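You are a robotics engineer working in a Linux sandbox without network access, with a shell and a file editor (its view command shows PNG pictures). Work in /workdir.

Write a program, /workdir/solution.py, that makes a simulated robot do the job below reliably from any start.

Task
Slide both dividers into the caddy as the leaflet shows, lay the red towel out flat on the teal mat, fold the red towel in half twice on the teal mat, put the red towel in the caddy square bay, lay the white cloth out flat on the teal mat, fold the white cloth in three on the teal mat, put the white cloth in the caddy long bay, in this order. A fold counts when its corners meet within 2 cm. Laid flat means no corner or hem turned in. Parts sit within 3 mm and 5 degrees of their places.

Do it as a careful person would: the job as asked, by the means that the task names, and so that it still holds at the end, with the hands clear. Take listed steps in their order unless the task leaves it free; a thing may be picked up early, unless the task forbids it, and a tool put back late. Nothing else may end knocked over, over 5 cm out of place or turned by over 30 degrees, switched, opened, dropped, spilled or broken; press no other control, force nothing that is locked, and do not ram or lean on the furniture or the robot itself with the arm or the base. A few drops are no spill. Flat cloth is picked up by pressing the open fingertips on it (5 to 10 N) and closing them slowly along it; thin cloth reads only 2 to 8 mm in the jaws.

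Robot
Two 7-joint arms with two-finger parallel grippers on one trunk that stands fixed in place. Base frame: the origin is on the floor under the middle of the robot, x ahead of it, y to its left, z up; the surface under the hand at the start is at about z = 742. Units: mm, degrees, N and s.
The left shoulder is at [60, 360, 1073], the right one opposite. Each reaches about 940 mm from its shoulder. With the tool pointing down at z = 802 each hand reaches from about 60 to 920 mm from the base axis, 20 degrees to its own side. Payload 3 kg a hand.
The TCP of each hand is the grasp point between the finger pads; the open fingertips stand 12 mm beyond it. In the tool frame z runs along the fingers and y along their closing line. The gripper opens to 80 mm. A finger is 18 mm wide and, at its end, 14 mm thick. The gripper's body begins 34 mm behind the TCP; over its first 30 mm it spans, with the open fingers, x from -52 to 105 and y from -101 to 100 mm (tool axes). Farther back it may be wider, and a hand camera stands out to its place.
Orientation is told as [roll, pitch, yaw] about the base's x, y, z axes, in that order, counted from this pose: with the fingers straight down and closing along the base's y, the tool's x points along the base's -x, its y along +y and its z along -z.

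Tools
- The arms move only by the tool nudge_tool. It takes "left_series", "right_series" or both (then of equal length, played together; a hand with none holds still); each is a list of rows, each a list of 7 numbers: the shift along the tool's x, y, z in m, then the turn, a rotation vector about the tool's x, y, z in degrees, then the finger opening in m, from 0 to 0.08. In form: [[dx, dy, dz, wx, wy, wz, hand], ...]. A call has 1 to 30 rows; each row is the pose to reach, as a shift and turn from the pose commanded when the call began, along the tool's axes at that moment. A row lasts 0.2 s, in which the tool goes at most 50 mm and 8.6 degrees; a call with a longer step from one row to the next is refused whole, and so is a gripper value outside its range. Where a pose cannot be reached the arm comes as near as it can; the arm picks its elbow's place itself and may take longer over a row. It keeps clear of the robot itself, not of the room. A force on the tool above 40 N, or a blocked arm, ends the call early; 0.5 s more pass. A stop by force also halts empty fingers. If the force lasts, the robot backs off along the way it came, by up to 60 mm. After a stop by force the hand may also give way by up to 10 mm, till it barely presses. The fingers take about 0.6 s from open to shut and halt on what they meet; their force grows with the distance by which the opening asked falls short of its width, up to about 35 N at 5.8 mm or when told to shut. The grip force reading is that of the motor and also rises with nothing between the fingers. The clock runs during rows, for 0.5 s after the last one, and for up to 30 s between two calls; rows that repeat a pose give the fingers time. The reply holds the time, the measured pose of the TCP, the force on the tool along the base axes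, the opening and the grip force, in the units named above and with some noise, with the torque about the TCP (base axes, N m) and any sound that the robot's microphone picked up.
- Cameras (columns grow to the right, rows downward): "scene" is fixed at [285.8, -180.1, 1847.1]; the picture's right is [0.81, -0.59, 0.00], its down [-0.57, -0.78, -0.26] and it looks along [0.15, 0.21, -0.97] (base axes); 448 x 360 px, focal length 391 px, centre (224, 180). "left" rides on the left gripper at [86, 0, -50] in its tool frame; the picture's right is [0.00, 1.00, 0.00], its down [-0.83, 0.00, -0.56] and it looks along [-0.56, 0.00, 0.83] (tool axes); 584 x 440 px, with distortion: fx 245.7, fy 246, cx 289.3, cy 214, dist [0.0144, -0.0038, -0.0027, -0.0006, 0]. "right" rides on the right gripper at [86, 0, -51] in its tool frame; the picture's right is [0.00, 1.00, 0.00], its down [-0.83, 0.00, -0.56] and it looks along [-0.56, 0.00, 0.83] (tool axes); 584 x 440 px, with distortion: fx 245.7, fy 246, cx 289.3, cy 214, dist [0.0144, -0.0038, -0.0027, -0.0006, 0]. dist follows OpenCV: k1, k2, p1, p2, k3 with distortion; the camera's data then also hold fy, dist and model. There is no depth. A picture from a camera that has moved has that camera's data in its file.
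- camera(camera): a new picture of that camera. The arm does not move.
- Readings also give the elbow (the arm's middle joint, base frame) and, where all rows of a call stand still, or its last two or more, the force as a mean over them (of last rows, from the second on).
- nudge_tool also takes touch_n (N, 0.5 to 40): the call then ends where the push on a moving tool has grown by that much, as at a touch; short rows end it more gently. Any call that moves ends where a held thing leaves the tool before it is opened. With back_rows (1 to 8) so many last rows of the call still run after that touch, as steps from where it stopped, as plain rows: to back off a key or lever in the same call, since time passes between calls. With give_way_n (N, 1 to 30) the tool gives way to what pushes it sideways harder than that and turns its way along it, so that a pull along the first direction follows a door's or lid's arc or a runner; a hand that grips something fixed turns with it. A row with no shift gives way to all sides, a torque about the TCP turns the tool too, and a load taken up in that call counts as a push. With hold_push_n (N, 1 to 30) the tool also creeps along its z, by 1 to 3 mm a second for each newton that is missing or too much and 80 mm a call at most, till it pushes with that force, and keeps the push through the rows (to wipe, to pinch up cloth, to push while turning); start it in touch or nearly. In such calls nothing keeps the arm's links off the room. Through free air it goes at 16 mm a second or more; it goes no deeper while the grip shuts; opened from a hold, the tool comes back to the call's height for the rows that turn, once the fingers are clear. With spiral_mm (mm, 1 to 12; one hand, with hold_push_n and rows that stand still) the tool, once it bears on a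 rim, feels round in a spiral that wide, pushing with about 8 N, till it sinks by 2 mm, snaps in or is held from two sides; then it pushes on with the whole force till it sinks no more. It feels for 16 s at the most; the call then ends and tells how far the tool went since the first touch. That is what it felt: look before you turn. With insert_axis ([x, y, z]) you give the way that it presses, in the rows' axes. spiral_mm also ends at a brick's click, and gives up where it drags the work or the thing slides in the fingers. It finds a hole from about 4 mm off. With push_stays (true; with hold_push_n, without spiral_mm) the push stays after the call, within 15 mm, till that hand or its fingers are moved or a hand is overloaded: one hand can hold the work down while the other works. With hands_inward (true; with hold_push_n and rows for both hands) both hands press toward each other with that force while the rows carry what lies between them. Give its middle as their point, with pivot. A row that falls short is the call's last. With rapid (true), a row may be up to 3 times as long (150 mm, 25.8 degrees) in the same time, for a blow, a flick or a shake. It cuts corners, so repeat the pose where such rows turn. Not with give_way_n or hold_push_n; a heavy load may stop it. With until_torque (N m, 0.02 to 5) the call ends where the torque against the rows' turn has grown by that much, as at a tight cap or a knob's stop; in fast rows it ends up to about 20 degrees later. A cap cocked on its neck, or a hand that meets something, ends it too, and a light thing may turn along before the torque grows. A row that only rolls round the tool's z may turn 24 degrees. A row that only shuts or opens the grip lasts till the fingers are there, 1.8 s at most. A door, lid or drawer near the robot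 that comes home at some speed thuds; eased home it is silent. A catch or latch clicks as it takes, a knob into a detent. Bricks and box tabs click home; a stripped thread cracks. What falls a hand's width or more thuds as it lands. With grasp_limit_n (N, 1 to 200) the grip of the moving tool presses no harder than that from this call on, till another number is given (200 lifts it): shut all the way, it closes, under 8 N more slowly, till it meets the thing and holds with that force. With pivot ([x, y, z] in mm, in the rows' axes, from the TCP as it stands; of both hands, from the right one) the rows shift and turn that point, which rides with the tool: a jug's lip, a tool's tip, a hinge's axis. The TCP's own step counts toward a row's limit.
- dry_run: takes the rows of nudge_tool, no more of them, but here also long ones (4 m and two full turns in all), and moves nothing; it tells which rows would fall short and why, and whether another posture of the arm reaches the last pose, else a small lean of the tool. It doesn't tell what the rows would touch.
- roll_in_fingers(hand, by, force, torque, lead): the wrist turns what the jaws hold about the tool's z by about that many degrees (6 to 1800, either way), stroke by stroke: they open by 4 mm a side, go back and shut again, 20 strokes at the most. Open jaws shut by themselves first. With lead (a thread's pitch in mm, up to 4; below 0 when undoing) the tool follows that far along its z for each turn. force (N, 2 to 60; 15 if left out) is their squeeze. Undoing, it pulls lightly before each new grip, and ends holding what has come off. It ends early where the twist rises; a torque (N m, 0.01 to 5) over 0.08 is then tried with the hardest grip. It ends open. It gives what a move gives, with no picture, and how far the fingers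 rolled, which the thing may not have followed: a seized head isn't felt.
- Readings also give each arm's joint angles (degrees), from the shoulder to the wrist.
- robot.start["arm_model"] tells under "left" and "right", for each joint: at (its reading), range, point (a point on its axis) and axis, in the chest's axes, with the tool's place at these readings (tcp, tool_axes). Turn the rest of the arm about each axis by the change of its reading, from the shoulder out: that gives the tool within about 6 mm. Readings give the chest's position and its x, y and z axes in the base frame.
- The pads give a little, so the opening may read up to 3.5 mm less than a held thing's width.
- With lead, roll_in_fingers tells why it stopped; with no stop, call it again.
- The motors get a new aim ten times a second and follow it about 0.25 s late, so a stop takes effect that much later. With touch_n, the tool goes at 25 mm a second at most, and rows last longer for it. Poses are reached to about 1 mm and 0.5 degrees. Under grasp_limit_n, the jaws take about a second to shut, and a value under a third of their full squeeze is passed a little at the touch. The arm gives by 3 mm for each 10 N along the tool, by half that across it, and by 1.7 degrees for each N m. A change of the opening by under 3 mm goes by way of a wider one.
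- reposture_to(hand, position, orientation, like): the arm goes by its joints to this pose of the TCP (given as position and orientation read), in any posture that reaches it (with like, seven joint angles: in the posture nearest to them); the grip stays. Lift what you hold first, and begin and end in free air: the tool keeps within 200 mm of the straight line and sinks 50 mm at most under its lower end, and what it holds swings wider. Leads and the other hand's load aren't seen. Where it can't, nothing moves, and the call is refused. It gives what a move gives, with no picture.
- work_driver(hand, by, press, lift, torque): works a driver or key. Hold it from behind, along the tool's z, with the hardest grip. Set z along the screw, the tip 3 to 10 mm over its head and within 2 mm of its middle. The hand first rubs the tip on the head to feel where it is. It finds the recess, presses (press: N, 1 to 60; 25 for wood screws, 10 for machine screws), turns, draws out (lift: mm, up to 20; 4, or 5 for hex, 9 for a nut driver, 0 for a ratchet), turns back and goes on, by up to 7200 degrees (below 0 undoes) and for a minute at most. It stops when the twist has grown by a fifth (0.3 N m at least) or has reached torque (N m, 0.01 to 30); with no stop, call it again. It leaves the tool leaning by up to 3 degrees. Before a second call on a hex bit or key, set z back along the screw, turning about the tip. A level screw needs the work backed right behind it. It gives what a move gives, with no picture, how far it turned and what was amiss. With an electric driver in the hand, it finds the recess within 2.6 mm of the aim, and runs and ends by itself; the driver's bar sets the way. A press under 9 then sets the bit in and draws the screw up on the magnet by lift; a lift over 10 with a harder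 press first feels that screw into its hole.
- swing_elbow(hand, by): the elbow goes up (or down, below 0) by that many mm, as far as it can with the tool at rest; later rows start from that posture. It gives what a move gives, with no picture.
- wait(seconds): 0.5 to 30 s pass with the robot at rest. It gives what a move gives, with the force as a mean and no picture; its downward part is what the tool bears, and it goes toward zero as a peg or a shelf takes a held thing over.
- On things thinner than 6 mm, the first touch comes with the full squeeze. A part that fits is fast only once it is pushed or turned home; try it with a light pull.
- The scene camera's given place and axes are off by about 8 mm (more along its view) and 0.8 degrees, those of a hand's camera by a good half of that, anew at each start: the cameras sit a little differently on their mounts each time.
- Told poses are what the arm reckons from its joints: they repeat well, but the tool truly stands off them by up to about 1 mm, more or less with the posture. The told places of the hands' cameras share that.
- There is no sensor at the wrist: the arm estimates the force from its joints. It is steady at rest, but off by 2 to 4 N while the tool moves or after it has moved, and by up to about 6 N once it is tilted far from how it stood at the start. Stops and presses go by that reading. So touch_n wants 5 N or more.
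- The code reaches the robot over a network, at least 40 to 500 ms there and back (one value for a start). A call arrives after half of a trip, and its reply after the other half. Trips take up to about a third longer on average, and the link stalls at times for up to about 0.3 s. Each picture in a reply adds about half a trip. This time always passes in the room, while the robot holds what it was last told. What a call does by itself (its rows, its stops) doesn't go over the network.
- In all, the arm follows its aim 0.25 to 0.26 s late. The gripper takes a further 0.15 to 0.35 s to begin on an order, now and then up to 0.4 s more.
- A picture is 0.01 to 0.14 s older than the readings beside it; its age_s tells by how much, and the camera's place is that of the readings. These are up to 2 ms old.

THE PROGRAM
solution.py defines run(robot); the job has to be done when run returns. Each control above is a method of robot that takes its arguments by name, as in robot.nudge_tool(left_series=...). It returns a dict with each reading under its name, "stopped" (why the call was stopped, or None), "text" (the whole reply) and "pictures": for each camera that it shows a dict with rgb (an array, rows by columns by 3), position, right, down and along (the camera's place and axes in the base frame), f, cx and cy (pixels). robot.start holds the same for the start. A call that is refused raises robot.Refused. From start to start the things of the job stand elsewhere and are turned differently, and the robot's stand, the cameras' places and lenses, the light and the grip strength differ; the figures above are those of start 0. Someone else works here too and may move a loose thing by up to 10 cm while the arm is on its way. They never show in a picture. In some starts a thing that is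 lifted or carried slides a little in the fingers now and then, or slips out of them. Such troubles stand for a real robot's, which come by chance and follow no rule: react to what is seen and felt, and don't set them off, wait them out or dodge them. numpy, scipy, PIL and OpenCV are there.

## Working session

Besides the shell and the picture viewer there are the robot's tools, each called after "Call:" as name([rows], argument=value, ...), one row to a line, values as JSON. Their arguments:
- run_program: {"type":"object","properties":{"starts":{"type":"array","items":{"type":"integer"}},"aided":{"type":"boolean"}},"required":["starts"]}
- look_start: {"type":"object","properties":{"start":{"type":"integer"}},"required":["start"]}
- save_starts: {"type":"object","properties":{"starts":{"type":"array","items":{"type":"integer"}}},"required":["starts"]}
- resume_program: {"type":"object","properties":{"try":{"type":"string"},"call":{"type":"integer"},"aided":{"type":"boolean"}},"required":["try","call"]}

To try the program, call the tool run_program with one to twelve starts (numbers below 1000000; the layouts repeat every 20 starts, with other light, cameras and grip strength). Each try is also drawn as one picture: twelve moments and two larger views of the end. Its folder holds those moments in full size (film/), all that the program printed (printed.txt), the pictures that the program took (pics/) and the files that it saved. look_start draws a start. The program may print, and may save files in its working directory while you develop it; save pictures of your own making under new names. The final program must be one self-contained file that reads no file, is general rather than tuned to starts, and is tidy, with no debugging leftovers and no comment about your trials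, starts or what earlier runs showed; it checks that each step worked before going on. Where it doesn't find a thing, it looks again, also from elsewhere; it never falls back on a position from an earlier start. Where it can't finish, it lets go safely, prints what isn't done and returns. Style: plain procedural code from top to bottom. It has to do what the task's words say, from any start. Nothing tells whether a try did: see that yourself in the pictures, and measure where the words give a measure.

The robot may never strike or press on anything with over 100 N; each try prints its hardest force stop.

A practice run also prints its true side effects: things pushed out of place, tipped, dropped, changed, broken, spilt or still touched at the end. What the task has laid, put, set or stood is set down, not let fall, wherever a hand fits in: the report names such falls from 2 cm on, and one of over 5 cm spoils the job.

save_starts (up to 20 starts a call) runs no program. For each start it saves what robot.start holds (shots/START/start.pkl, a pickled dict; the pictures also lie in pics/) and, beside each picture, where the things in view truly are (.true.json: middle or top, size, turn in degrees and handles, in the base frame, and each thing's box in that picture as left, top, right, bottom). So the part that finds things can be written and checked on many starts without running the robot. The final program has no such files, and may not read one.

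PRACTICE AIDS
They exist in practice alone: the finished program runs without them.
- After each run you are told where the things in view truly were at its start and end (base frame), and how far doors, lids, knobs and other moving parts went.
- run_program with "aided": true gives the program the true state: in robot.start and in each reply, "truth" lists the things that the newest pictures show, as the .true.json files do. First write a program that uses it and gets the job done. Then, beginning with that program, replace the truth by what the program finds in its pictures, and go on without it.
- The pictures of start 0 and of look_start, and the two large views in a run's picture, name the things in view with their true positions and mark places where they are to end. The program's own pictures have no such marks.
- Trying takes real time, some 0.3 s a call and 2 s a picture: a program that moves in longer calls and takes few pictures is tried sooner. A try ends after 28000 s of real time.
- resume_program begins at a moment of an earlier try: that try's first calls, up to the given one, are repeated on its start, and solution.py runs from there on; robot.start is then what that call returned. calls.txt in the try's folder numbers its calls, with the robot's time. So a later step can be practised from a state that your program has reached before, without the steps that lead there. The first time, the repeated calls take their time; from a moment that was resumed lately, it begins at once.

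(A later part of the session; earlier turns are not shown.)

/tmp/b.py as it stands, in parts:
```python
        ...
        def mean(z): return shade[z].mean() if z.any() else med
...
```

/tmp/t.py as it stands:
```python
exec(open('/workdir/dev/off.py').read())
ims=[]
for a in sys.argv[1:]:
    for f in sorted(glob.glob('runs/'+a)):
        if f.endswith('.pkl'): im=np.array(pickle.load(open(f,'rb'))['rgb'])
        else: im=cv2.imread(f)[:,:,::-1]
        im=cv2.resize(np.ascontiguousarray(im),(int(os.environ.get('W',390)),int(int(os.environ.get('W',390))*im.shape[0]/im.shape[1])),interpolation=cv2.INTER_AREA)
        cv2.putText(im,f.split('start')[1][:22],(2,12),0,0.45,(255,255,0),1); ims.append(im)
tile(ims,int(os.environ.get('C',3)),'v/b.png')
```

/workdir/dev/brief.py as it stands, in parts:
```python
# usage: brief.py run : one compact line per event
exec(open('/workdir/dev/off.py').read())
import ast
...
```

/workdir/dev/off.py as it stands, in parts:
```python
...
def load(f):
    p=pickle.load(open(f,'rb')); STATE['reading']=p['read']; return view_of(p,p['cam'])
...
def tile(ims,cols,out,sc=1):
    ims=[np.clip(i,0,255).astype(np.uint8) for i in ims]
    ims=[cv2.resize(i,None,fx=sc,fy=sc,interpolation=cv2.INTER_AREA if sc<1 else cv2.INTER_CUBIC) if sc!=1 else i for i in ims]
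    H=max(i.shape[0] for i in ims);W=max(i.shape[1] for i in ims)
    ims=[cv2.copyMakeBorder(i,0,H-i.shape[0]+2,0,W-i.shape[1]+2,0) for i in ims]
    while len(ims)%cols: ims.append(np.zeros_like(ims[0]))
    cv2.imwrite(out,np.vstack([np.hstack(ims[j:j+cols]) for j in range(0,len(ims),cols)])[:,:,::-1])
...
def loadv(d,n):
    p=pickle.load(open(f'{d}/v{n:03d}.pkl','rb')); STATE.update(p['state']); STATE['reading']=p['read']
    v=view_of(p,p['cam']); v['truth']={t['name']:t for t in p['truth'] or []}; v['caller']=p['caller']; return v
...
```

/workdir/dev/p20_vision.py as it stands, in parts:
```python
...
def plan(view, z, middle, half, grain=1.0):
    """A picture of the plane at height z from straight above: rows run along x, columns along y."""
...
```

Call:
run_program(starts=[0,2,4,5,6,9,10,11,12,13,14,15], aided=true)

```text
start 0: the program ran to its end; ended at 404 s after 169 calls; force stops 0; side effects: none; picture: runs/026_start0/film.png
truly, at the start (base frame, mm): long divider middle [510.0, 476.0, 769.0], turned -90.0 degrees; short divider middle [510.0, 417.0, 769.0], turned -90.0 degrees; red towel middle [449.0, 309.0, 756.0], its own corners [[382.0, 377.0, 753.0], [386.0, 242.0, 742.0], [508.0, 230.0, 749.0], [533.0, 359.0, 741.0]], 31% lying open; teal mat top [525.0, 40.0, 742.0], turned -90.0 degrees; caddy square bay top [457.0, -232.0, 744.0], turned -90.0 degrees; white cloth middle [624.0, 300.0, 755.0], its own corners [[575.0, 381.0, 741.0], [577.0, 242.0, 741.0], [705.0, 211.0, 741.0], [681.0, 391.0, 741.0]], 36% lying open; caddy long bay top [510.0, -382.0, 744.0], turned -90.0 degrees; caddy middle [510.0, -295.0, 760.0], turned -90.0 degrees; leaflet middle [883.0, -29.0, 873.0], turned -98.0 degrees
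truly, at the end (base frame, mm): long divider middle [510.0, -315.0, 769.0], turned -90.0 degrees; short divider middle [555.0, -232.0, 769.0], turned -180.0 degrees; red towel middle [518.0, 48.0, 746.0], its own corners [[578.0, 182.0, 751.0], [393.0, 5.0, 752.0], [388.0, 3.0, 749.0], [572.0, 167.0, 744.0]], 51% lying open; teal mat top [525.0, 40.0, 742.0], turned -90.0 degrees; caddy square bay top [457.0, -232.0, 744.0], turned -90.0 degrees; white cloth middle [624.0, 300.0, 755.0], its own corners [[575.0, 381.0, 741.0], [577.0, 242.0, 741.0], [705.0, 211.0, 741.0], [681.0, 391.0, 741.0]], 36% lying open; caddy long bay top [510.0, -382.0, 744.0], turned -90.0 degrees; caddy middle [510.0, -295.0, 760.0], turned -90.0 degrees; leaflet middle [883.0, -29.0, 873.0], turned -98.0 degrees
FAILED there is no room for both hands on the edge

start 2: the program ran to its end; ended at 234 s after 112 calls; force stops 1, the hardest at 40 N; side effects: none; picture: runs/026_start2/film.png
truly, at the start (base frame, mm): long divider middle [510.0, 476.0, 769.0], turned -90.0 degrees; short divider middle [510.0, 417.0, 769.0], turned -90.0 degrees; red towel middle [449.0, 310.0, 756.0], its own corners [[382.0, 377.0, 753.0], [386.0, 243.0, 742.0], [508.0, 230.0, 749.0], [533.0, 359.0, 741.0]], 31% lying open; teal mat top [525.0, 40.0, 742.0], turned -90.0 degrees; caddy square bay top [458.0, -232.0, 744.0], turned -90.0 degrees; white cloth middle [624.0, 300.0, 755.0], its own corners [[575.0, 381.0, 741.0], [577.0, 242.0, 741.0], [705.0, 212.0, 741.0], [681.0, 391.0, 741.0]], 36% lying open; caddy long bay top [510.0, -382.0, 744.0], turned -90.0 degrees; caddy middle [510.0, -295.0, 760.0], turned -90.0 degrees
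truly, at the end (base frame, mm): long divider middle [510.0, -315.0, 769.0], turned -90.0 degrees; short divider middle [555.0, -232.0, 769.0], turned -180.0 degrees; red towel middle [516.0, 58.0, 745.0], its own corners [[392.0, 192.0, 750.0], [405.0, -65.0, 743.0], [621.0, -72.0, 750.0], [629.0, 178.0, 743.0]], 91% lying open; teal mat top [525.0, 40.0, 742.0], turned -90.0 degrees; caddy square bay top [458.0, -232.0, 744.0], turned -90.0 degrees; white cloth middle [624.0, 300.0, 755.0], its own corners [[575.0, 381.0, 741.0], [577.0, 242.0, 741.0], [705.0, 212.0, 741.0], [681.0, 391.0, 741.0]], 36% lying open; caddy long bay top [510.0, -382.0, 744.0], turned -90.0 degrees; caddy middle [510.0, -295.0, 760.0], turned -90.0 degrees; leaflet middle [861.0, 28.0, 873.0], turned -104.0 degrees
FAILED the fingers did not catch the cloth

start 4: the program ran to its end; ended at 341 s after 155 calls; force stops 2, the hardest at 40 N; side effects: wipe towel is still touched; picture: runs/026_start4/film.png
truly, at the start (base frame, mm): long divider middle [510.0, 476.0, 769.0], turned -90.0 degrees; short divider middle [510.0, 417.0, 769.0], turned -90.0 degrees; red towel middle [449.0, 310.0, 756.0], its own corners [[382.0, 377.0, 753.0], [386.0, 243.0, 742.0], [508.0, 230.0, 749.0], [533.0, 359.0, 741.0]], 31% lying open; teal mat top [525.0, 40.0, 742.0], turned -90.0 degrees; caddy square bay top [458.0, -232.0, 744.0], turned -90.0 degrees; white cloth middle [624.0, 300.0, 755.0], its own corners [[575.0, 381.0, 741.0], [577.0, 242.0, 741.0], [705.0, 212.0, 741.0], [681.0, 391.0, 741.0]], 36% lying open; caddy long bay top [510.0, -382.0, 744.0], turned -90.0 degrees; caddy middle [510.0, -295.0, 760.0], turned -90.0 degrees
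truly, at the end (base frame, mm): long divider middle [510.0, -315.0, 769.0], turned -90.0 degrees; short divider middle [555.0, -232.0, 769.0], turned -180.0 degrees; red towel middle [521.0, 45.0, 747.0], its own corners [[594.0, 169.0, 743.0], [392.0, 10.0, 749.0], [395.0, 1.0, 750.0], [583.0, 160.0, 743.0]], 50% lying open; teal mat top [525.0, 40.0, 742.0], turned -90.0 degrees; caddy square bay top [458.0, -232.0, 744.0], turned -90.0 degrees; white cloth middle [624.0, 300.0, 755.0], its own corners [[575.0, 381.0, 741.0], [577.0, 242.0, 741.0], [705.0, 212.0, 741.0], [681.0, 391.0, 741.0]], 36% lying open; caddy long bay top [510.0, -382.0, 744.0], turned -90.0 degrees; leaflet middle [881.0, -134.0, 873.0], turned -95.0 degrees; caddy middle [510.0, -295.0, 760.0], turned -90.0 degrees
FAILED a hand did not get to its place

start 5: the program ran to its end; ended at 321 s after 143 calls; force stops 0; side effects: none; picture: runs/026_start5/film.png
truly, at the start (base frame, mm): long divider middle [510.0, 476.0, 769.0], turned -90.0 degrees; short divider middle [510.0, 417.0, 769.0], turned -90.0 degrees; red towel middle [449.0, 310.0, 756.0], its own corners [[382.0, 377.0, 753.0], [386.0, 243.0, 742.0], [508.0, 230.0, 749.0], [533.0, 359.0, 741.0]], 31% lying open; teal mat top [525.0, 40.0, 742.0], turned -90.0 degrees; caddy square bay top [458.0, -232.0, 744.0], turned -90.0 degrees; white cloth middle [624.0, 300.0, 755.0], its own corners [[575.0, 381.0, 741.0], [577.0, 242.0, 741.0], [705.0, 212.0, 741.0], [681.0, 391.0, 741.0]], 36% lying open; caddy long bay top [510.0, -382.0, 744.0], turned -90.0 degrees; caddy middle [510.0, -295.0, 760.0], turned -90.0 degrees; leaflet middle [880.0, 42.0, 873.0], turned -87.0 degrees
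truly, at the end (base frame, mm): long divider middle [510.0, -314.0, 769.0], turned -90.0 degrees; short divider middle [555.0, -230.0, 769.0], turned 180.0 degrees; red towel middle [429.0, -238.0, 767.0], its own corners [[378.0, -157.0, 748.0], [421.0, -212.0, 750.0], [473.0, -287.0, 745.0], [471.0, -192.0, 745.0]], 23% lying open; teal mat top [525.0, 40.0, 742.0], turned -90.0 degrees; caddy square bay top [458.0, -230.0, 744.0], turned -90.0 degrees; white cloth middle [506.0, -382.0, 754.0], its own corners [[381.0, -401.0, 745.0], [629.0, -372.0, 745.0], [631.0, -354.0, 759.0], [380.0, -358.0, 745.0]], 32% lying open; caddy long bay top [509.0, -380.0, 744.0], turned -90.0 degrees; caddy middle [510.0, -293.0, 760.0], turned -90.0 degrees

start 6: the program ran to its end; ended at 337 s after 157 calls; force stops 4, the hardest at 40 N; side effects: wipe towel is still touched; picture: runs/026_start6/film.png
truly, at the start (base frame, mm): long divider middle [510.0, 476.0, 769.0], turned -90.0 degrees; short divider middle [510.0, 417.0, 769.0], turned -90.0 degrees; red towel middle [449.0, 309.0, 756.0], its own corners [[382.0, 377.0, 753.0], [386.0, 242.0, 742.0], [508.0, 230.0, 749.0], [533.0, 359.0, 741.0]], 31% lying open; teal mat top [525.0, 40.0, 742.0], turned -90.0 degrees; caddy square bay top [457.0, -232.0, 744.0], turned -90.0 degrees; white cloth middle [624.0, 300.0, 755.0], its own corners [[575.0, 381.0, 741.0], [577.0, 242.0, 741.0], [705.0, 211.0, 741.0], [681.0, 391.0, 741.0]], 36% lying open; caddy long bay top [510.0, -382.0, 744.0], turned -90.0 degrees; leaflet middle [825.0, 55.0, 873.0], turned -90.0 degrees; caddy middle [510.0, -295.0, 760.0], turned -90.0 degrees
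truly, at the end (base frame, mm): long divider middle [510.0, -316.0, 769.0], turned -90.0 degrees; short divider middle [555.0, -233.0, 769.0], turned -180.0 degrees; red towel middle [520.0, 50.0, 746.0], its own corners [[594.0, 174.0, 751.0], [390.0, 17.0, 744.0], [387.0, 2.0, 745.0], [581.0, 171.0, 748.0]], 51% lying open; teal mat top [525.0, 40.0, 742.0], turned -90.0 degrees; caddy square bay top [457.0, -232.0, 744.0], turned -90.0 degrees; white cloth middle [624.0, 300.0, 755.0], its own corners [[575.0, 381.0, 741.0], [577.0, 242.0, 741.0], [705.0, 211.0, 741.0], [681.0, 391.0, 741.0]], 36% lying open; caddy long bay top [510.0, -382.0, 744.0], turned -90.0 degrees; leaflet middle [825.0, 55.0, 873.0], turned -90.0 degrees; caddy middle [510.0, -295.0, 760.0], turned -90.0 degrees
FAILED a hand did not get to its place

start 9: the program ran to its end; ended at 456 s after 214 calls; force stops 2, the hardest at 40 N; side effects: none; picture: runs/026_start9/film.png
truly, at the start (base frame, mm): long divider middle [510.0, 476.0, 769.0], turned -90.0 degrees; short divider middle [510.0, 417.0, 769.0], turned -90.0 degrees; red towel middle [449.0, 309.0, 756.0], its own corners [[382.0, 377.0, 753.0], [386.0, 242.0, 742.0], [508.0, 230.0, 749.0], [533.0, 359.0, 741.0]], 31% lying open; teal mat top [525.0, 40.0, 742.0], turned -90.0 degrees; caddy square bay top [457.0, -232.0, 744.0], turned -90.0 degrees; white cloth middle [624.0, 300.0, 755.0], its own corners [[575.0, 381.0, 741.0], [577.0, 242.0, 741.0], [705.0, 211.0, 741.0], [681.0, 391.0, 741.0]], 36% lying open; caddy long bay top [510.0, -382.0, 744.0], turned -90.0 degrees; leaflet middle [867.0, -61.0, 873.0], turned -94.0 degrees; caddy middle [510.0, -295.0, 760.0], turned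 -90.0 degrees
truly, at the end (base frame, mm): long divider middle [510.0, -316.0, 769.0], turned -90.0 degrees; short divider middle [555.0, -232.0, 769.0], turned 180.0 degrees; red towel middle [448.0, -233.0, 771.0], its own corners [[382.0, -160.0, 765.0], [427.0, -223.0, 745.0], [483.0, -307.0, 755.0], [470.0, -210.0, 745.0]], 22% lying open; teal mat top [525.0, 40.0, 742.0], turned -90.0 degrees; caddy square bay top [457.0, -232.0, 744.0], turned -90.0 degrees; white cloth middle [510.0, -379.0, 753.0], its own corners [[379.0, -409.0, 745.0], [626.0, -393.0, 744.0], [633.0, -339.0, 748.0], [384.0, -355.0, 745.0]], 33% lying open; caddy long bay top [510.0, -382.0, 744.0], turned -90.0 degrees; caddy middle [510.0, -295.0, 760.0], turned -90.0 degrees
white cloth: the fingers did not catch the cloth

start 10: the program ran to its end; ended at 441 s after 200 calls; force stops 0; side effects: none; picture: runs/026_start10/film.png
truly, at the start (base frame, mm): long divider middle [510.0, 476.0, 769.0], turned -90.0 degrees; short divider middle [510.0, 417.0, 769.0], turned -90.0 degrees; red towel middle [449.0, 309.0, 756.0], its own corners [[382.0, 377.0, 753.0], [386.0, 242.0, 742.0], [508.0, 230.0, 749.0], [533.0, 359.0, 741.0]], 31% lying open; teal mat top [525.0, 40.0, 742.0], turned -90.0 degrees; caddy square bay top [457.0, -232.0, 744.0], turned -90.0 degrees; white cloth middle [624.0, 300.0, 755.0], its own corners [[575.0, 381.0, 741.0], [577.0, 242.0, 741.0], [705.0, 211.0, 741.0], [681.0, 391.0, 741.0]], 36% lying open; caddy long bay top [510.0, -382.0, 744.0], turned -90.0 degrees; caddy middle [510.0, -295.0, 760.0], turned -90.0 degrees; stock carton middle [915.0, 500.0, 795.0], turned -94.0 degrees
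truly, at the end (base frame, mm): long divider middle [511.0, -315.0, 769.0], turned -90.0 degrees; short divider middle [556.0, -232.0, 769.0], turned -180.0 degrees; red towel middle [526.0, 56.0, 745.0], its own corners [[402.0, 191.0, 755.0], [399.0, -67.0, 743.0], [651.0, -65.0, 752.0], [639.0, 176.0, 744.0]], 94% lying open; teal mat top [525.0, 40.0, 742.0], turned -90.0 degrees; caddy square bay top [457.0, -232.0, 744.0], turned -90.0 degrees; white cloth middle [624.0, 300.0, 755.0], its own corners [[575.0, 381.0, 741.0], [577.0, 242.0, 741.0], [705.0, 211.0, 741.0], [681.0, 391.0, 741.0]], 36% lying open; caddy long bay top [510.0, -382.0, 744.0], turned -90.0 degrees; caddy middle [510.0, -295.0, 760.0], turned -90.0 degrees; leaflet middle [810.0, -96.0, 873.0], turned -100.0 degrees
FAILED the red towel does not lie flat

start 11: the program ran to its end; ended at 432 s after 192 calls; force stops 4, the hardest at 40 N; side effects: none; picture: runs/026_start11/film.png
truly, at the start (base frame, mm): long divider middle [510.0, 476.0, 769.0], turned -90.0 degrees; short divider middle [510.0, 417.0, 769.0], turned -90.0 degrees; red towel middle [449.0, 310.0, 756.0], its own corners [[382.0, 377.0, 753.0], [386.0, 243.0, 742.0], [508.0, 230.0, 749.0], [533.0, 359.0, 741.0]], 31% lying open; teal mat top [525.0, 40.0, 742.0], turned -90.0 degrees; caddy square bay top [458.0, -232.0, 744.0], turned -90.0 degrees; white cloth middle [624.0, 300.0, 755.0], its own corners [[575.0, 381.0, 741.0], [577.0, 242.0, 741.0], [705.0, 212.0, 741.0], [681.0, 391.0, 741.0]], 36% lying open; caddy long bay top [510.0, -382.0, 744.0], turned -90.0 degrees; caddy middle [510.0, -295.0, 760.0], turned -90.0 degrees
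truly, at the end (base frame, mm): long divider middle [510.0, -315.0, 769.0], turned -90.0 degrees; short divider middle [555.0, -232.0, 769.0], turned 180.0 degrees; red towel middle [449.0, -227.0, 773.0], its own corners [[437.0, -155.0, 758.0], [431.0, -220.0, 748.0], [496.0, -291.0, 754.0], [471.0, -186.0, 745.0]], 20% lying open; teal mat top [525.0, 40.0, 742.0], turned -90.0 degrees; caddy square bay top [458.0, -232.0, 744.0], turned -90.0 degrees; white cloth middle [505.0, 50.0, 745.0], its own corners [[369.0, 172.0, 743.0], [404.0, -81.0, 743.0], [620.0, -70.0, 758.0], [617.0, 178.0, 744.0]], 93% lying open; caddy long bay top [510.0, -382.0, 744.0], turned -90.0 degrees; caddy middle [510.0, -295.0, 760.0], turned -90.0 degrees; leaflet middle [816.0, -131.0, 873.0], turned -101.0 degrees
FAILED the fingers did not catch the cloth

start 12: the program ran to its end; ended at 236 s after 118 calls; force stops 0; side effects: none; picture: runs/026_start12/film.png
truly, at the start (base frame, mm): long divider middle [510.0, 476.0, 769.0], turned -90.0 degrees; short divider middle [510.0, 417.0, 769.0], turned -90.0 degrees; red towel middle [449.0, 309.0, 756.0], its own corners [[382.0, 377.0, 753.0], [386.0, 242.0, 742.0], [508.0, 230.0, 749.0], [533.0, 359.0, 741.0]], 31% lying open; teal mat top [525.0, 40.0, 742.0], turned -90.0 degrees; caddy square bay top [457.0, -232.0, 744.0], turned -90.0 degrees; white cloth middle [624.0, 300.0, 755.0], its own corners [[575.0, 381.0, 741.0], [577.0, 242.0, 741.0], [705.0, 211.0, 741.0], [681.0, 391.0, 741.0]], 36% lying open; caddy long bay top [510.0, -382.0, 744.0], turned -90.0 degrees; caddy middle [510.0, -295.0, 760.0], turned -90.0 degrees; leaflet middle [869.0, -6.0, 873.0], turned -98.0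 degrees
truly, at the end (base frame, mm): long divider middle [510.0, -316.0, 769.0], turned -90.0 degrees; short divider middle [556.0, -232.0, 769.0], turned -180.0 degrees; red towel middle [515.0, 49.0, 746.0], its own corners [[565.0, 188.0, 743.0], [390.0, 2.0, 749.0], [384.0, -2.0, 743.0], [558.0, 169.0, 743.0]], 52% lying open; teal mat top [525.0, 40.0, 742.0], turned -90.0 degrees; caddy square bay top [457.0, -232.0, 744.0], turned -90.0 degrees; white cloth middle [624.0, 300.0, 755.0], its own corners [[575.0, 381.0, 741.0], [577.0, 242.0, 741.0], [705.0, 211.0, 741.0], [681.0, 391.0, 741.0]], 36% lying open; caddy long bay top [510.0, -382.0, 744.0], turned -90.0 degrees; caddy middle [510.0, -295.0, 760.0], turned -90.0 degrees; leaflet middle [869.0, -6.0, 873.0], turned -98.0 degrees
FAILED there is no room for both hands on the edge

start 13: the program ran to its end; ended at 389 s after 194 calls; force stops 5, the hardest at 40 N; side effects: none; picture: runs/026_start13/film.png
truly, at the start (base frame, mm): long divider middle [510.0, 476.0, 769.0], turned -90.0 degrees; short divider middle [510.0, 417.0, 769.0], turned -90.0 degrees; red towel middle [449.0, 310.0, 756.0], its own corners [[382.0, 377.0, 753.0], [386.0, 243.0, 742.0], [508.0, 230.0, 749.0], [533.0, 359.0, 741.0]], 31% lying open; teal mat top [525.0, 40.0, 742.0], turned -90.0 degrees; caddy square bay top [458.0, -232.0, 744.0], turned -90.0 degrees; white cloth middle [624.0, 300.0, 755.0], its own corners [[575.0, 381.0, 741.0], [577.0, 242.0, 741.0], [705.0, 212.0, 741.0], [681.0, 391.0, 741.0]], 36% lying open; caddy long bay top [510.0, -382.0, 744.0], turned -90.0 degrees; leaflet middle [813.0, -125.0, 873.0], turned -96.0 degrees; caddy middle [510.0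, -295.0, 760.0], turned -90.0 degrees
truly, at the end (base frame, mm): long divider middle [511.0, -316.0, 769.0], turned -90.0 degrees; short divider middle [556.0, -233.0, 769.0], turned 180.0 degrees; red towel middle [447.0, -233.0, 774.0], its own corners [[405.0, -150.0, 757.0], [423.0, -240.0, 748.0], [486.0, -252.0, 745.0], [469.0, -195.0, 745.0]], 21% lying open; teal mat top [525.0, 40.0, 742.0], turned -90.0 degrees; caddy square bay top [458.0, -232.0, 744.0], turned -90.0 degrees; white cloth middle [555.0, 42.0, 755.0], its own corners [[494.0, 73.0, 751.0], [528.0, 22.0, 751.0], [653.0, 107.0, 743.0], [512.0, 45.0, 743.0]], 27% lying open; caddy long bay top [510.0, -382.0, 744.0], turned -90.0 degrees; caddy middle [510.0, -295.0, 760.0], turned -90.0 degrees; leaflet middle [813.0, -125.0, 873.0], turned -96.0 degrees
white cloth: the cloth slipped out of the fingers
FAILED the white cloth does not lie flat

start 14: the program ran to its end; ended at 384 s after 202 calls; force stops 3, the hardest at 40 N; side effects: none; picture: runs/026_start14/film.png
truly, at the start (base frame, mm): long divider middle [510.0, 476.0, 769.0], turned -90.0 degrees; short divider middle [510.0, 417.0, 769.0], turned -90.0 degrees; red towel middle [449.0, 310.0, 756.0], its own corners [[382.0, 377.0, 753.0], [386.0, 243.0, 742.0], [508.0, 230.0, 749.0], [533.0, 359.0, 741.0]], 31% lying open; teal mat top [525.0, 40.0, 742.0], turned -90.0 degrees; caddy square bay top [458.0, -232.0, 744.0], turned -90.0 degrees; white cloth middle [624.0, 300.0, 755.0], its own corners [[575.0, 381.0, 741.0], [577.0, 242.0, 741.0], [705.0, 212.0, 741.0], [681.0, 391.0, 741.0]], 36% lying open; caddy long bay top [510.0, -382.0, 744.0], turned -90.0 degrees; caddy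 middle [510.0, -295.0, 760.0], turned -90.0 degrees; leaflet middle [870.0, -83.0, 873.0], turned -95.0 degrees
truly, at the end (base frame, mm): long divider middle [511.0, -316.0, 769.0], turned -90.0 degrees; short divider middle [556.0, -232.0, 769.0], turned -180.0 degrees; red towel middle [506.0, 46.0, 744.0], its own corners [[377.0, 174.0, 755.0], [374.0, -73.0, 752.0], [632.0, -79.0, 748.0], [627.0, 178.0, 743.0]], 99% lying open; teal mat top [525.0, 40.0, 742.0], turned -90.0 degrees; caddy square bay top [458.0, -232.0, 744.0], turned -90.0 degrees; white cloth middle [624.0, 300.0, 755.0], its own corners [[575.0, 381.0, 741.0], [577.0, 242.0, 741.0], [705.0, 212.0, 741.0], [681.0, 391.0, 741.0]], 36% lying open; caddy long bay top [510.0, -382.0, 744.0], turned -90.0 degrees; caddy middle [510.0, -295.0, 760.0], turned -90.0 degrees; leaflet middle [870.0, -83.0, 873.0], turned -95.0 degrees
FAILED the red towel does not lie flat

start 15: the program ran to its end; ended at 446 s after 210 calls; force stops 8, the hardest at 40 N; side effects: none; picture: runs/026_start15/film.png
truly, at the start (base frame, mm): long divider middle [510.0, 476.0, 769.0], turned -90.0 degrees; short divider middle [510.0, 417.0, 769.0], turned -90.0 degrees; red towel middle [449.0, 310.0, 756.0], its own corners [[382.0, 377.0, 753.0], [386.0, 243.0, 742.0], [508.0, 230.0, 749.0], [533.0, 359.0, 741.0]], 31% lying open; teal mat top [525.0, 40.0, 742.0], turned -90.0 degrees; caddy square bay top [458.0, -232.0, 744.0], turned -90.0 degrees; white cloth middle [624.0, 300.0, 755.0], its own corners [[575.0, 381.0, 741.0], [577.0, 242.0, 741.0], [705.0, 212.0, 741.0], [681.0, 391.0, 741.0]], 36% lying open; caddy long bay top [510.0, -382.0, 744.0], turned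 -90.0 degrees; leaflet middle [851.0, -3.0, 873.0], turned -96.0 degrees; caddy middle [510.0, -295.0, 760.0], turned -90.0 degrees
truly, at the end (base frame, mm): long divider middle [511.0, -315.0, 769.0], turned -90.0 degrees; short divider middle [515.0, 37.0, 744.0], turned -140.0 degrees; red towel middle [448.0, -227.0, 771.0], its own corners [[409.0, -153.0, 756.0], [433.0, -235.0, 747.0], [479.0, -298.0, 745.0], [476.0, -210.0, 745.0]], 22% lying open; teal mat top [525.0, 40.0, 742.0], turned -90.0 degrees; caddy square bay top [458.0, -232.0, 744.0], turned -90.0 degrees; white cloth middle [520.0, 58.0, 745.0], its own corners [[391.0, 193.0, 743.0], [389.0, -62.0, 743.0], [629.0, -69.0, 743.0], [625.0, 184.0, 743.0]], 97% lying open; caddy long bay top [510.0, -382.0, 744.0], turned -90.0 degrees; caddy middle [510.0, -295.0, 760.0], turned -90.0 degrees; leaflet middle [851.0, -3.0, 873.0], turned -96.0 degrees
FAILED the white cloth does not lie flat
```

```bash
cd /workdir; python3 dev/brief.py 26; S=150 C=8 LAST=4 PACK=1 python3 dev/sheet.py 26; grep -h elbow runs/026_*/log.txt | cut -c1-80 | head -14
```

```text
0 red{} [157x154g23a28 31%] LAY j (2.4 3.0) REFUSED left [461.0, 321.5, 942.3] it found no way there; nothing moved REFUSED left [505.5, 276.5, 966.2] it found no way there; nothing moved REFUSED left [549.4, 233.6, 983.3] it found no way there; nothing moved REFUSED left [640.0, 145.0, 1013.7] it found no way there; nothing moved [265x188g24a64 68%] LAY (2.4 2.0) [263x259g18a94 100%] LAY (2.8 2.4) [263x248g7a92 96%] LAY (2.8 2.8) [264x249g8a92 97%] (6.8 2.2) 
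   F1 271x129g18a47 miss [ 6 18] flat[ 5 16] FAILED there is no room for both hands on the edge
2 red{tilt:0,foldh:30,fall:1,over:-1,bite:(34,34,54,54)} [155x153g23a28 31%] LAY (3.2 3.2) REFUSED left [462.1, 321.1, 942.4] it found no way there; nothing moved REFUSED left [507.0, 276.6, 967.4] it found no way there; nothing moved REFUSED left [551.6, 231.7, 984.3] it found no way there; nothing moved REFUSED left [641.0, 142.8, 1013.5] it found no way there; nothing moved [269x190g26a65 69%] LAY (2.5 2.9) [268x252g13a92 96%] j (0.0 2.5) FAILED the fingers did not catch the cloth
4 red{tilt:20,foldh:32,fall:1,over:-2} [155x153g23a28 31%] LAY (2.5 7.5) REFUSED left [464.1, 320.4, 943.4] it found no way there; nothing moved REFUSED left [507.9, 274.7, 967.3] it found no way there; nothing moved REFUSED left [552.0, 231.2, 985.5] it found no way there; nothing moved REFUSED left [641.2, 142.5, 1014.5] it found no way there; nothing moved [277x177g34a61 65%] LAY (2.8 2.5) [262x247g11a91 97%] LAY j j (2.0 2.8) [270x262g20a95 100%] (2.5 2.2) 
   F1 268x132g13a48 miss [12 13] flat[11 13] (2.8) REFUSED left [570.6, 170.8, 924.7] it found no way there; nothing moved NOT THERE l: [565.9, 177.4, 867.4] [-2.6, -0.1, -44.9] F[0.0, -2.3, 0.1] w48.0 g FAILED a hand did not get to its place
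5 white{} (6.8) [175x164g50a31 36%] FETCH (2.0) [176x171g52a32 36%] LAY (1.8) (2.5) [263x258g15a93 99%] (2.0 1.8) 
   F1 261x104g21a35 L[71,-7,3] R[70,-3,4] top 759.0 (10.2 3.0) 
   END  L[43,1,0] R[18,-1,14] top 779.0 at[ 505 -371]
6 red{tilt:0,foldh:42,fall:1,over:-5,stowh:30} STOP:row 8 (left hand): the force on the tool passed its limit at 40  [158x154g24a28 31%] LAY j (2.4 3.3) REFUSED left [463.1, 321.2, 942.4] it found no way there; nothing moved REFUSED left [506.9, 277.9, 966.6] it found no way there; nothing moved REFUSED left [551.7, 234.0, 984.7] it found no way there; nothing moved REFUSED left [641.5, 144.7, 1013.6] it found no way there; nothing moved [260x192g18a68 72%] LAY (2.4 2.7) [260x255g10a91 95%] LAY j j j (1.8 2.7) [269x260g14a95 100%] (2.4 2.1) 
   F1 271x132g16a49 miss [12 12] flat[10 12] (3.0) REFUSED left [575.2, 173.9, 924.4] it found no way there; nothing moved NOT THERE l: [571.8, 181.2, 868.8] [-2.9, -0.1, -46.7] F[0.0, 0.4, -2.5] w48.6 g FAILED a hand did not get to its place
9 white{bite:(34,34,48,48),zshare:0.345,stowh:28} STOP:row 9 (left hand): the force on the tool passed its limit at 40  (6.4) [177x166g50a32 36%] FETCH (2.6) [211x160g43a36 40%] LAY (0.6) TROUBLE the fingers did not catch the cloth [214x160g41a36 40%] LAY (2.5) (2.3) [263x252g13a90 95%] LAY j (1.9 2.0) [270x260g24a90 95%] LAY (2.1 2.1) [262x257g21a91 97%] (2.3 2.4) 
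   F1 264x98g16a33 L[76,-4,5] R[77,0,7] top 762.0 (2.8 2.8) 
   END  L[54,-4,0] R[54,-6,4] top 767.0 at[ 505 -374]
10 red{tilt:20,foldh:26,over:0,bite:(34,38,54,54),stowh:30} [156x153g23a28 31%] LAY (2.7 3.6) REFUSED left [462.2, 319.3, 942.4] it found no way there; nothing moved REFUSED left [506.9, 275.8, 966.6] it found no way there; nothing moved REFUSED left [551.8, 232.9, 984.5] it found no way there; nothing moved REFUSED left [640.0, 143.4, 1013.1] it found no way there; nothing moved [268x183g35a61 66%] LAY (2.9 2.9) [263x251g12a90 96%] LAY (2.5 2.7) [265x249g13a89 94%] LAY (2.7 2.7) [264x250g11a90 98%] LAY (2.7 8.0) [265x247g14a89 96%] LAY (2.7 2.5) [266x249g16a88 94%] FAILED the red towel does not lie flat
11 white{bite:(34,34,60,48),zshare:0.345,drop:34} (7.6) [175x164g50a32 36%] FETCH j (2.3) [180x173g68a33 37%] LAY (2.0) (2.0) [253x252g10a86 91%] LAY j j (2.0 2.0) [262x248g23a83 89%] LAY (2.3 2.0) [260x248g10a88 94%] LAY j j (1.7 2.0) [265x254g15a91 98%] (0.0 1.7) FAILED the fingers did not catch the cloth
12 red{tilt:10,foldh:36,fall:1,over:-3,bite:(34,38,54,44)} [156x153g23a28 31%] LAY j (2.6 3.5) REFUSED left [460.1, 321.9, 940.9] it found no way there; nothing moved REFUSED left [505.5, 277.6, 965.2] it found no way there; nothing moved REFUSED left [549.2, 233.9, 984.3] it found no way there; nothing moved REFUSED left [638.2, 145.5, 1011.3] it found no way there; nothing moved [253x181g38a51 56%] LAY (2.1 2.2) [261x258g15a92 98%] (2.2 2.2) 
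   F1 268x129g16a47 miss [ 9 20] flat[ 7 20] FAILED there is no room for both hands on the edge
13 white{zshare:0.355,stowh:30} (6.2) [175x165g50a32 36%] FETCH (2.3) [174x172g64a32 35%] LAY (2.1) (2.3) [260x250g13a89 95%] LAY j j (2.3 1.6) [259x257g27a89 95%] LAY (2.1 1.8) [254x244g20a85 92%] LAY j j j (2.1 6.7) STOP:row 1 (right hand): the held thing left the tool; the commanded  TROUBLE the cloth slipped out of the fingers [205x125g54a26 26%] FETCH (2.5) [202x121g49a24 27%] FAILED the white cloth does not lie flat
14 red{tilt:0,foldh:22,fall:1,over:1} [155x152g23a28 31%] LAY (2.6 5.6) REFUSED left [459.7, 320.4, 941.4] it found no way there; nothing moved REFUSED left [505.0, 275.7, 965.4] it found no way there; nothing moved REFUSED left [550.4, 231.1, 984.4] it found no way there; nothing moved REFUSED left [637.4, 143.1, 1012.9] it found no way there; nothing moved [260x187g30a64 68%] LAY (2.4 3.0) [261x250g10a90 96%] LAY (2.8 2.8) [263x250g10a90 95%] LAY (2.8 2.6) [262x245g8a89 95%] LAY (2.8 2.6) [263x249g10a89 94%] LAY j j j (2.0 1.8) [264x260g14a92 99%] FAILED the red towel does not lie flat
15 white{zshare:0.345,drop:34,roll:(2.4,2.9,2.8,3.0)} STOP:row 16 (left hand): the held thing left the tool; the commanded  (6.7) [173x163g50a31 36%] FETCH (2.6) [183x174g49a34 39%] LAY (2.2) (2.2) REFUSED left [478.8, 294.2, 945.7] it found no way there; nothing moved REFUSED left [451.4, 255.2, 970.5] it found no way there; nothing moved REFUSED left [424.7, 214.5, 988.3] it found no way there; nothing moved [253x250g17a85 93%] LAY j j j j j (2.6 2.2) REFUSED left [642.1, 157.4, 1019.0] it found no way there; nothing moved [258x255g16a90 97%] FETCH (1.9) [248x229g86a61 67%] LAY j j j (2.6 2.2) REFUSED left [642.3, 148.6, 1018.6] it found no way there; nothing moved [257x250g15a88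 94%] LAY (2.2 2.2) [262x246g11a89 97%] FAILED the white cloth does not lie flat
[108|132] elbow! left 150.3 63.8 [137, -14, -149, 159, -41, 10, -58]
[133|240] elbow left 150.0 [70, -29, -68, 151, -38, 47, -54]
[135|247] elbow! left 150.0 102.9 [60, -21, -57, 153, -27, 42, -62]
[137|254] elbow left 117.3 [82, -22, -72, 142, -29, 48, -56]
[139|259] elbow! left 117.3 118.0 [82, -22, -72, 142, -29, 48, -56]
[142|268] elbow left 106.1 [104, -20, -87, 132, -26, 51, -54]
[143|272] elbow! left 106.1 107.1 [104, -20, -88, 132, -26, 51, -55]
[145|281] elbow left 129.7 [141, -33, -111, 105, -34, 65, -47]
[147|285] elbow! left 129.7 130.5 [141, -33, -111, 105, -34, 65, -47]
[101|129] elbow! left 147.0 59.1 [140, -13, -150, 159, -37, 10, -61]
[120|211] elbow left 147.2 [70, -29, -67, 151, -38, 46, -54]
[122|217] elbow! left 147.2 115.1 [64, -23, -61, 152, -30, 43, -59]
[124|223] elbow left 101.5 [80, -19, -70, 142, -25, 47, -58]
[125|227] elbow! left 101.5 101.5 [80, -19, -70, 142, -26, 47, -58]
```

View /workdir/v/a.png

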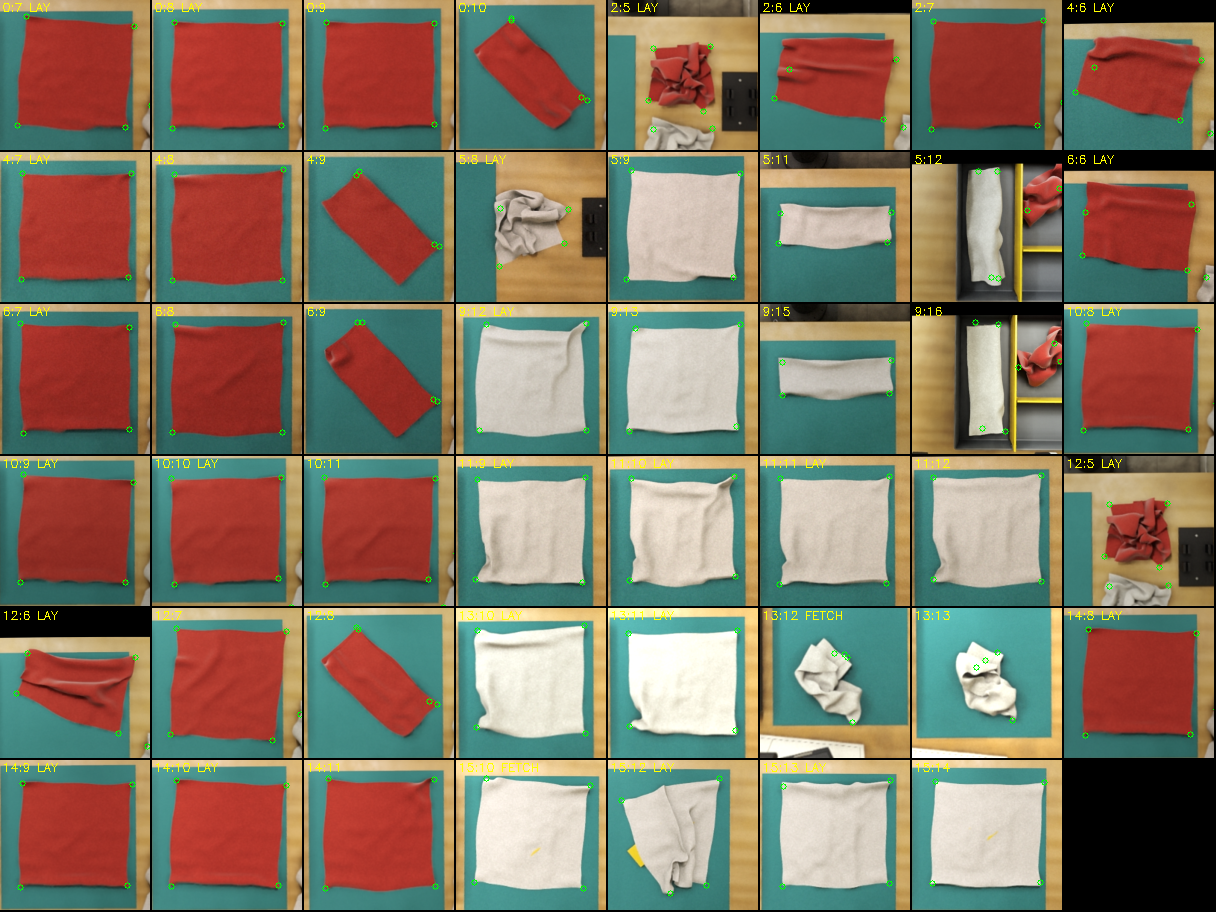

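```bash
cd /workdir; W=290 C=6 python3 /tmp/t.py '026_start9/t_*' '026_start5/t_*' '026_start4/t_*'; grep -E "swung|elbow|LAY|pinched" runs/026_start2/log.txt | sed -n 5,14p | cut -c1-150
```

```text
[89|113] elbow left 19.0 [16, -6, -30, 163, -8, 22, -94]
[90|114] swung left [22, -6, -36, 163, -10, 22, -92] 
[96|123] elbow! left 185.1 56.4 [141, -13, -151, 160, -37, 10, -62]
[109|180] pinched l: [417.4, 366.1, 755.1] [0.3, 0.0, -88.2] F[-0.5, -1.5, 8.7] w4.0 g4.6 r: [423.8, 263.3, 756.6] [-0.3, -13.3, 92.3] F[1.8, 2.0, 8.9
[114|202] elbow left 143.2 [69, -28, -67, 151, -37, 46, -55]
[115|208] elbow! left 143.2 101.8 [60, -21, -57, 152, -27, 42, -62]
[117|216] elbow left 114.0 [82, -22, -72, 142, -28, 48, -57]
[118|219] elbow! left 114.0 114.2 [82, -22, -72, 142, -28, 48, -57]
[120|224] elbow left 113.3 [105, -21, -89, 131, -27, 52, -54]
[121|228] elbow! left 113.3 113.3 [105, -21, -89, 131, -27, 52, -54]
```

View /workdir/v/b.png

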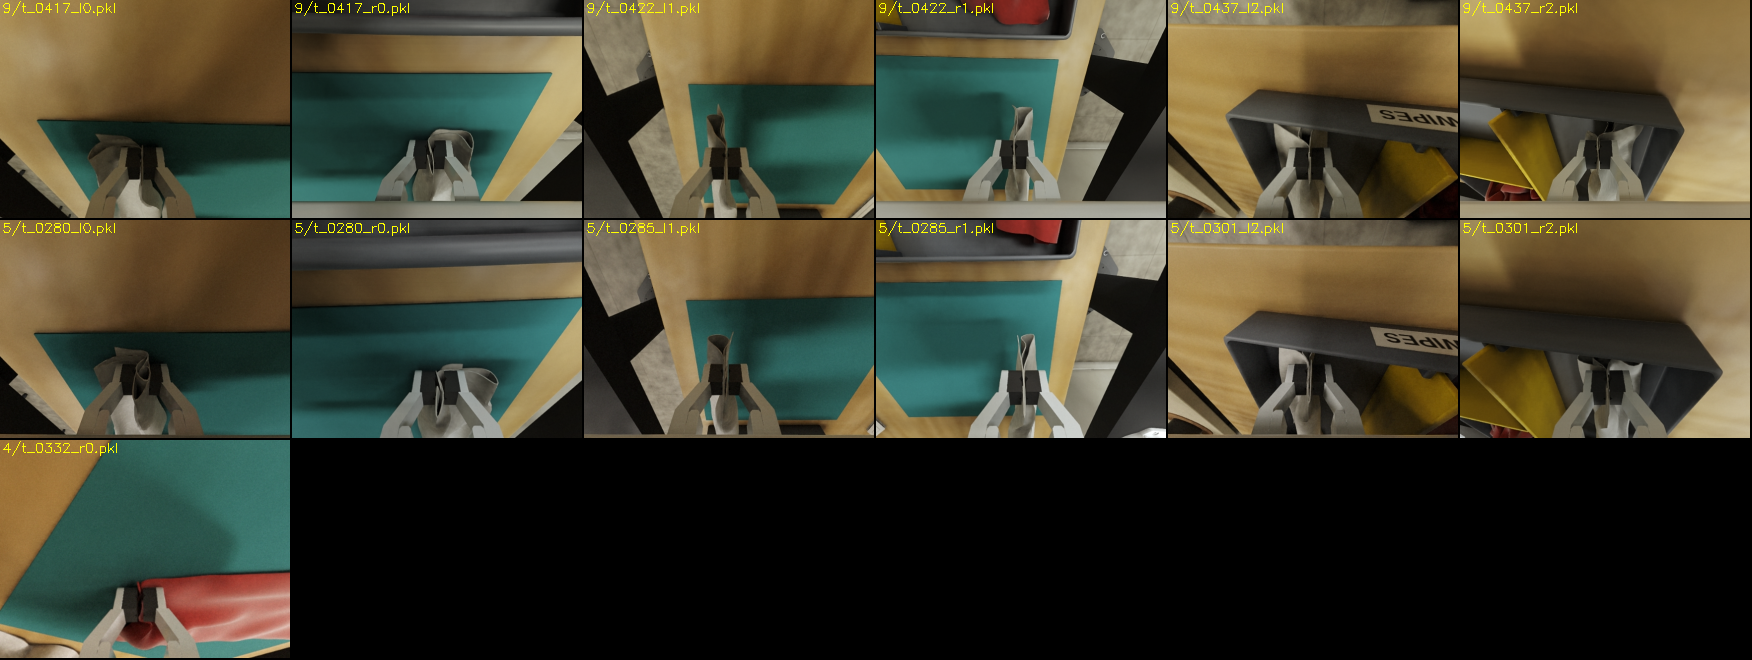

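```bash
cd /workdir; cat > /tmp/z.py <<'E'
exec(open('/workdir/dev/off.py').read())
ims=[]; R=int(os.environ.get('R',110))
for a in sys.argv[1:]:
    for f in sorted(glob.glob('runs/'+a)):
        im=np.array(pickle.load(open(f,'rb'))['rgb']).astype(np.float32)[310-R:310+int(R*0.8),289-R:289+R]
        im=255*(im/255)**0.65
        im=cv2.resize(im,None,fx=int(os.environ.get('W',280))/2/R,fy=int(os.environ.get('W',280))/2/R,interpolation=cv2.INTER_CUBIC); im=np.clip(im,0,255).astype(np.uint8)
        cv2.putText(im,f.split('start')[1][:-4],(2,12),0,0.45,(255,255,0),1); ims.append(im)
tile(ims,int(os.environ.get('C',4)),'v/b.png')
E
python3 /tmp/z.py '026_start9/t_*[01].pkl' '026_start5/t_*[01].pkl'; python3 - <<'E'
exec(open('/workdir/dev/off.py').read())
ims=[]
for s,n in ((9,15),(9,16),(5,11),(5,12)):
    v=loadv(f'runs/026_start{s}',n); t=v['truth']['white cloth']; m=np.mean(t['own_corners'],0)
    c=plan(v,747,m,150,0.7); im=np.clip(255*(np.clip(c['rgb'],0,255)/255)**0.8,0,255).astype(np.uint8)
    for p in t['own_corners']: cv2.circle(im,tuple(int(x) for x in ((np.array(p[:2])-c['origin'])/0.7)[::-1]),3,(0,255,0))
    if m[1]>-200: im=np.ascontiguousarray(np.rot90(im))
    ims.append(im[:,105:325])
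tile(ims,4,'v/a.png')
a=cv2.imread('v/a.png');b=cv2.imread('v/b.png');W=max(a.shape[1],b.shape[1])
cv2.imwrite('v/b.png',np.vstack([cv2.copyMakeBorder(i,0,0,0,W-i.shape[1],0) for i in (b,a)]))
E
```

```text
(no output)
```

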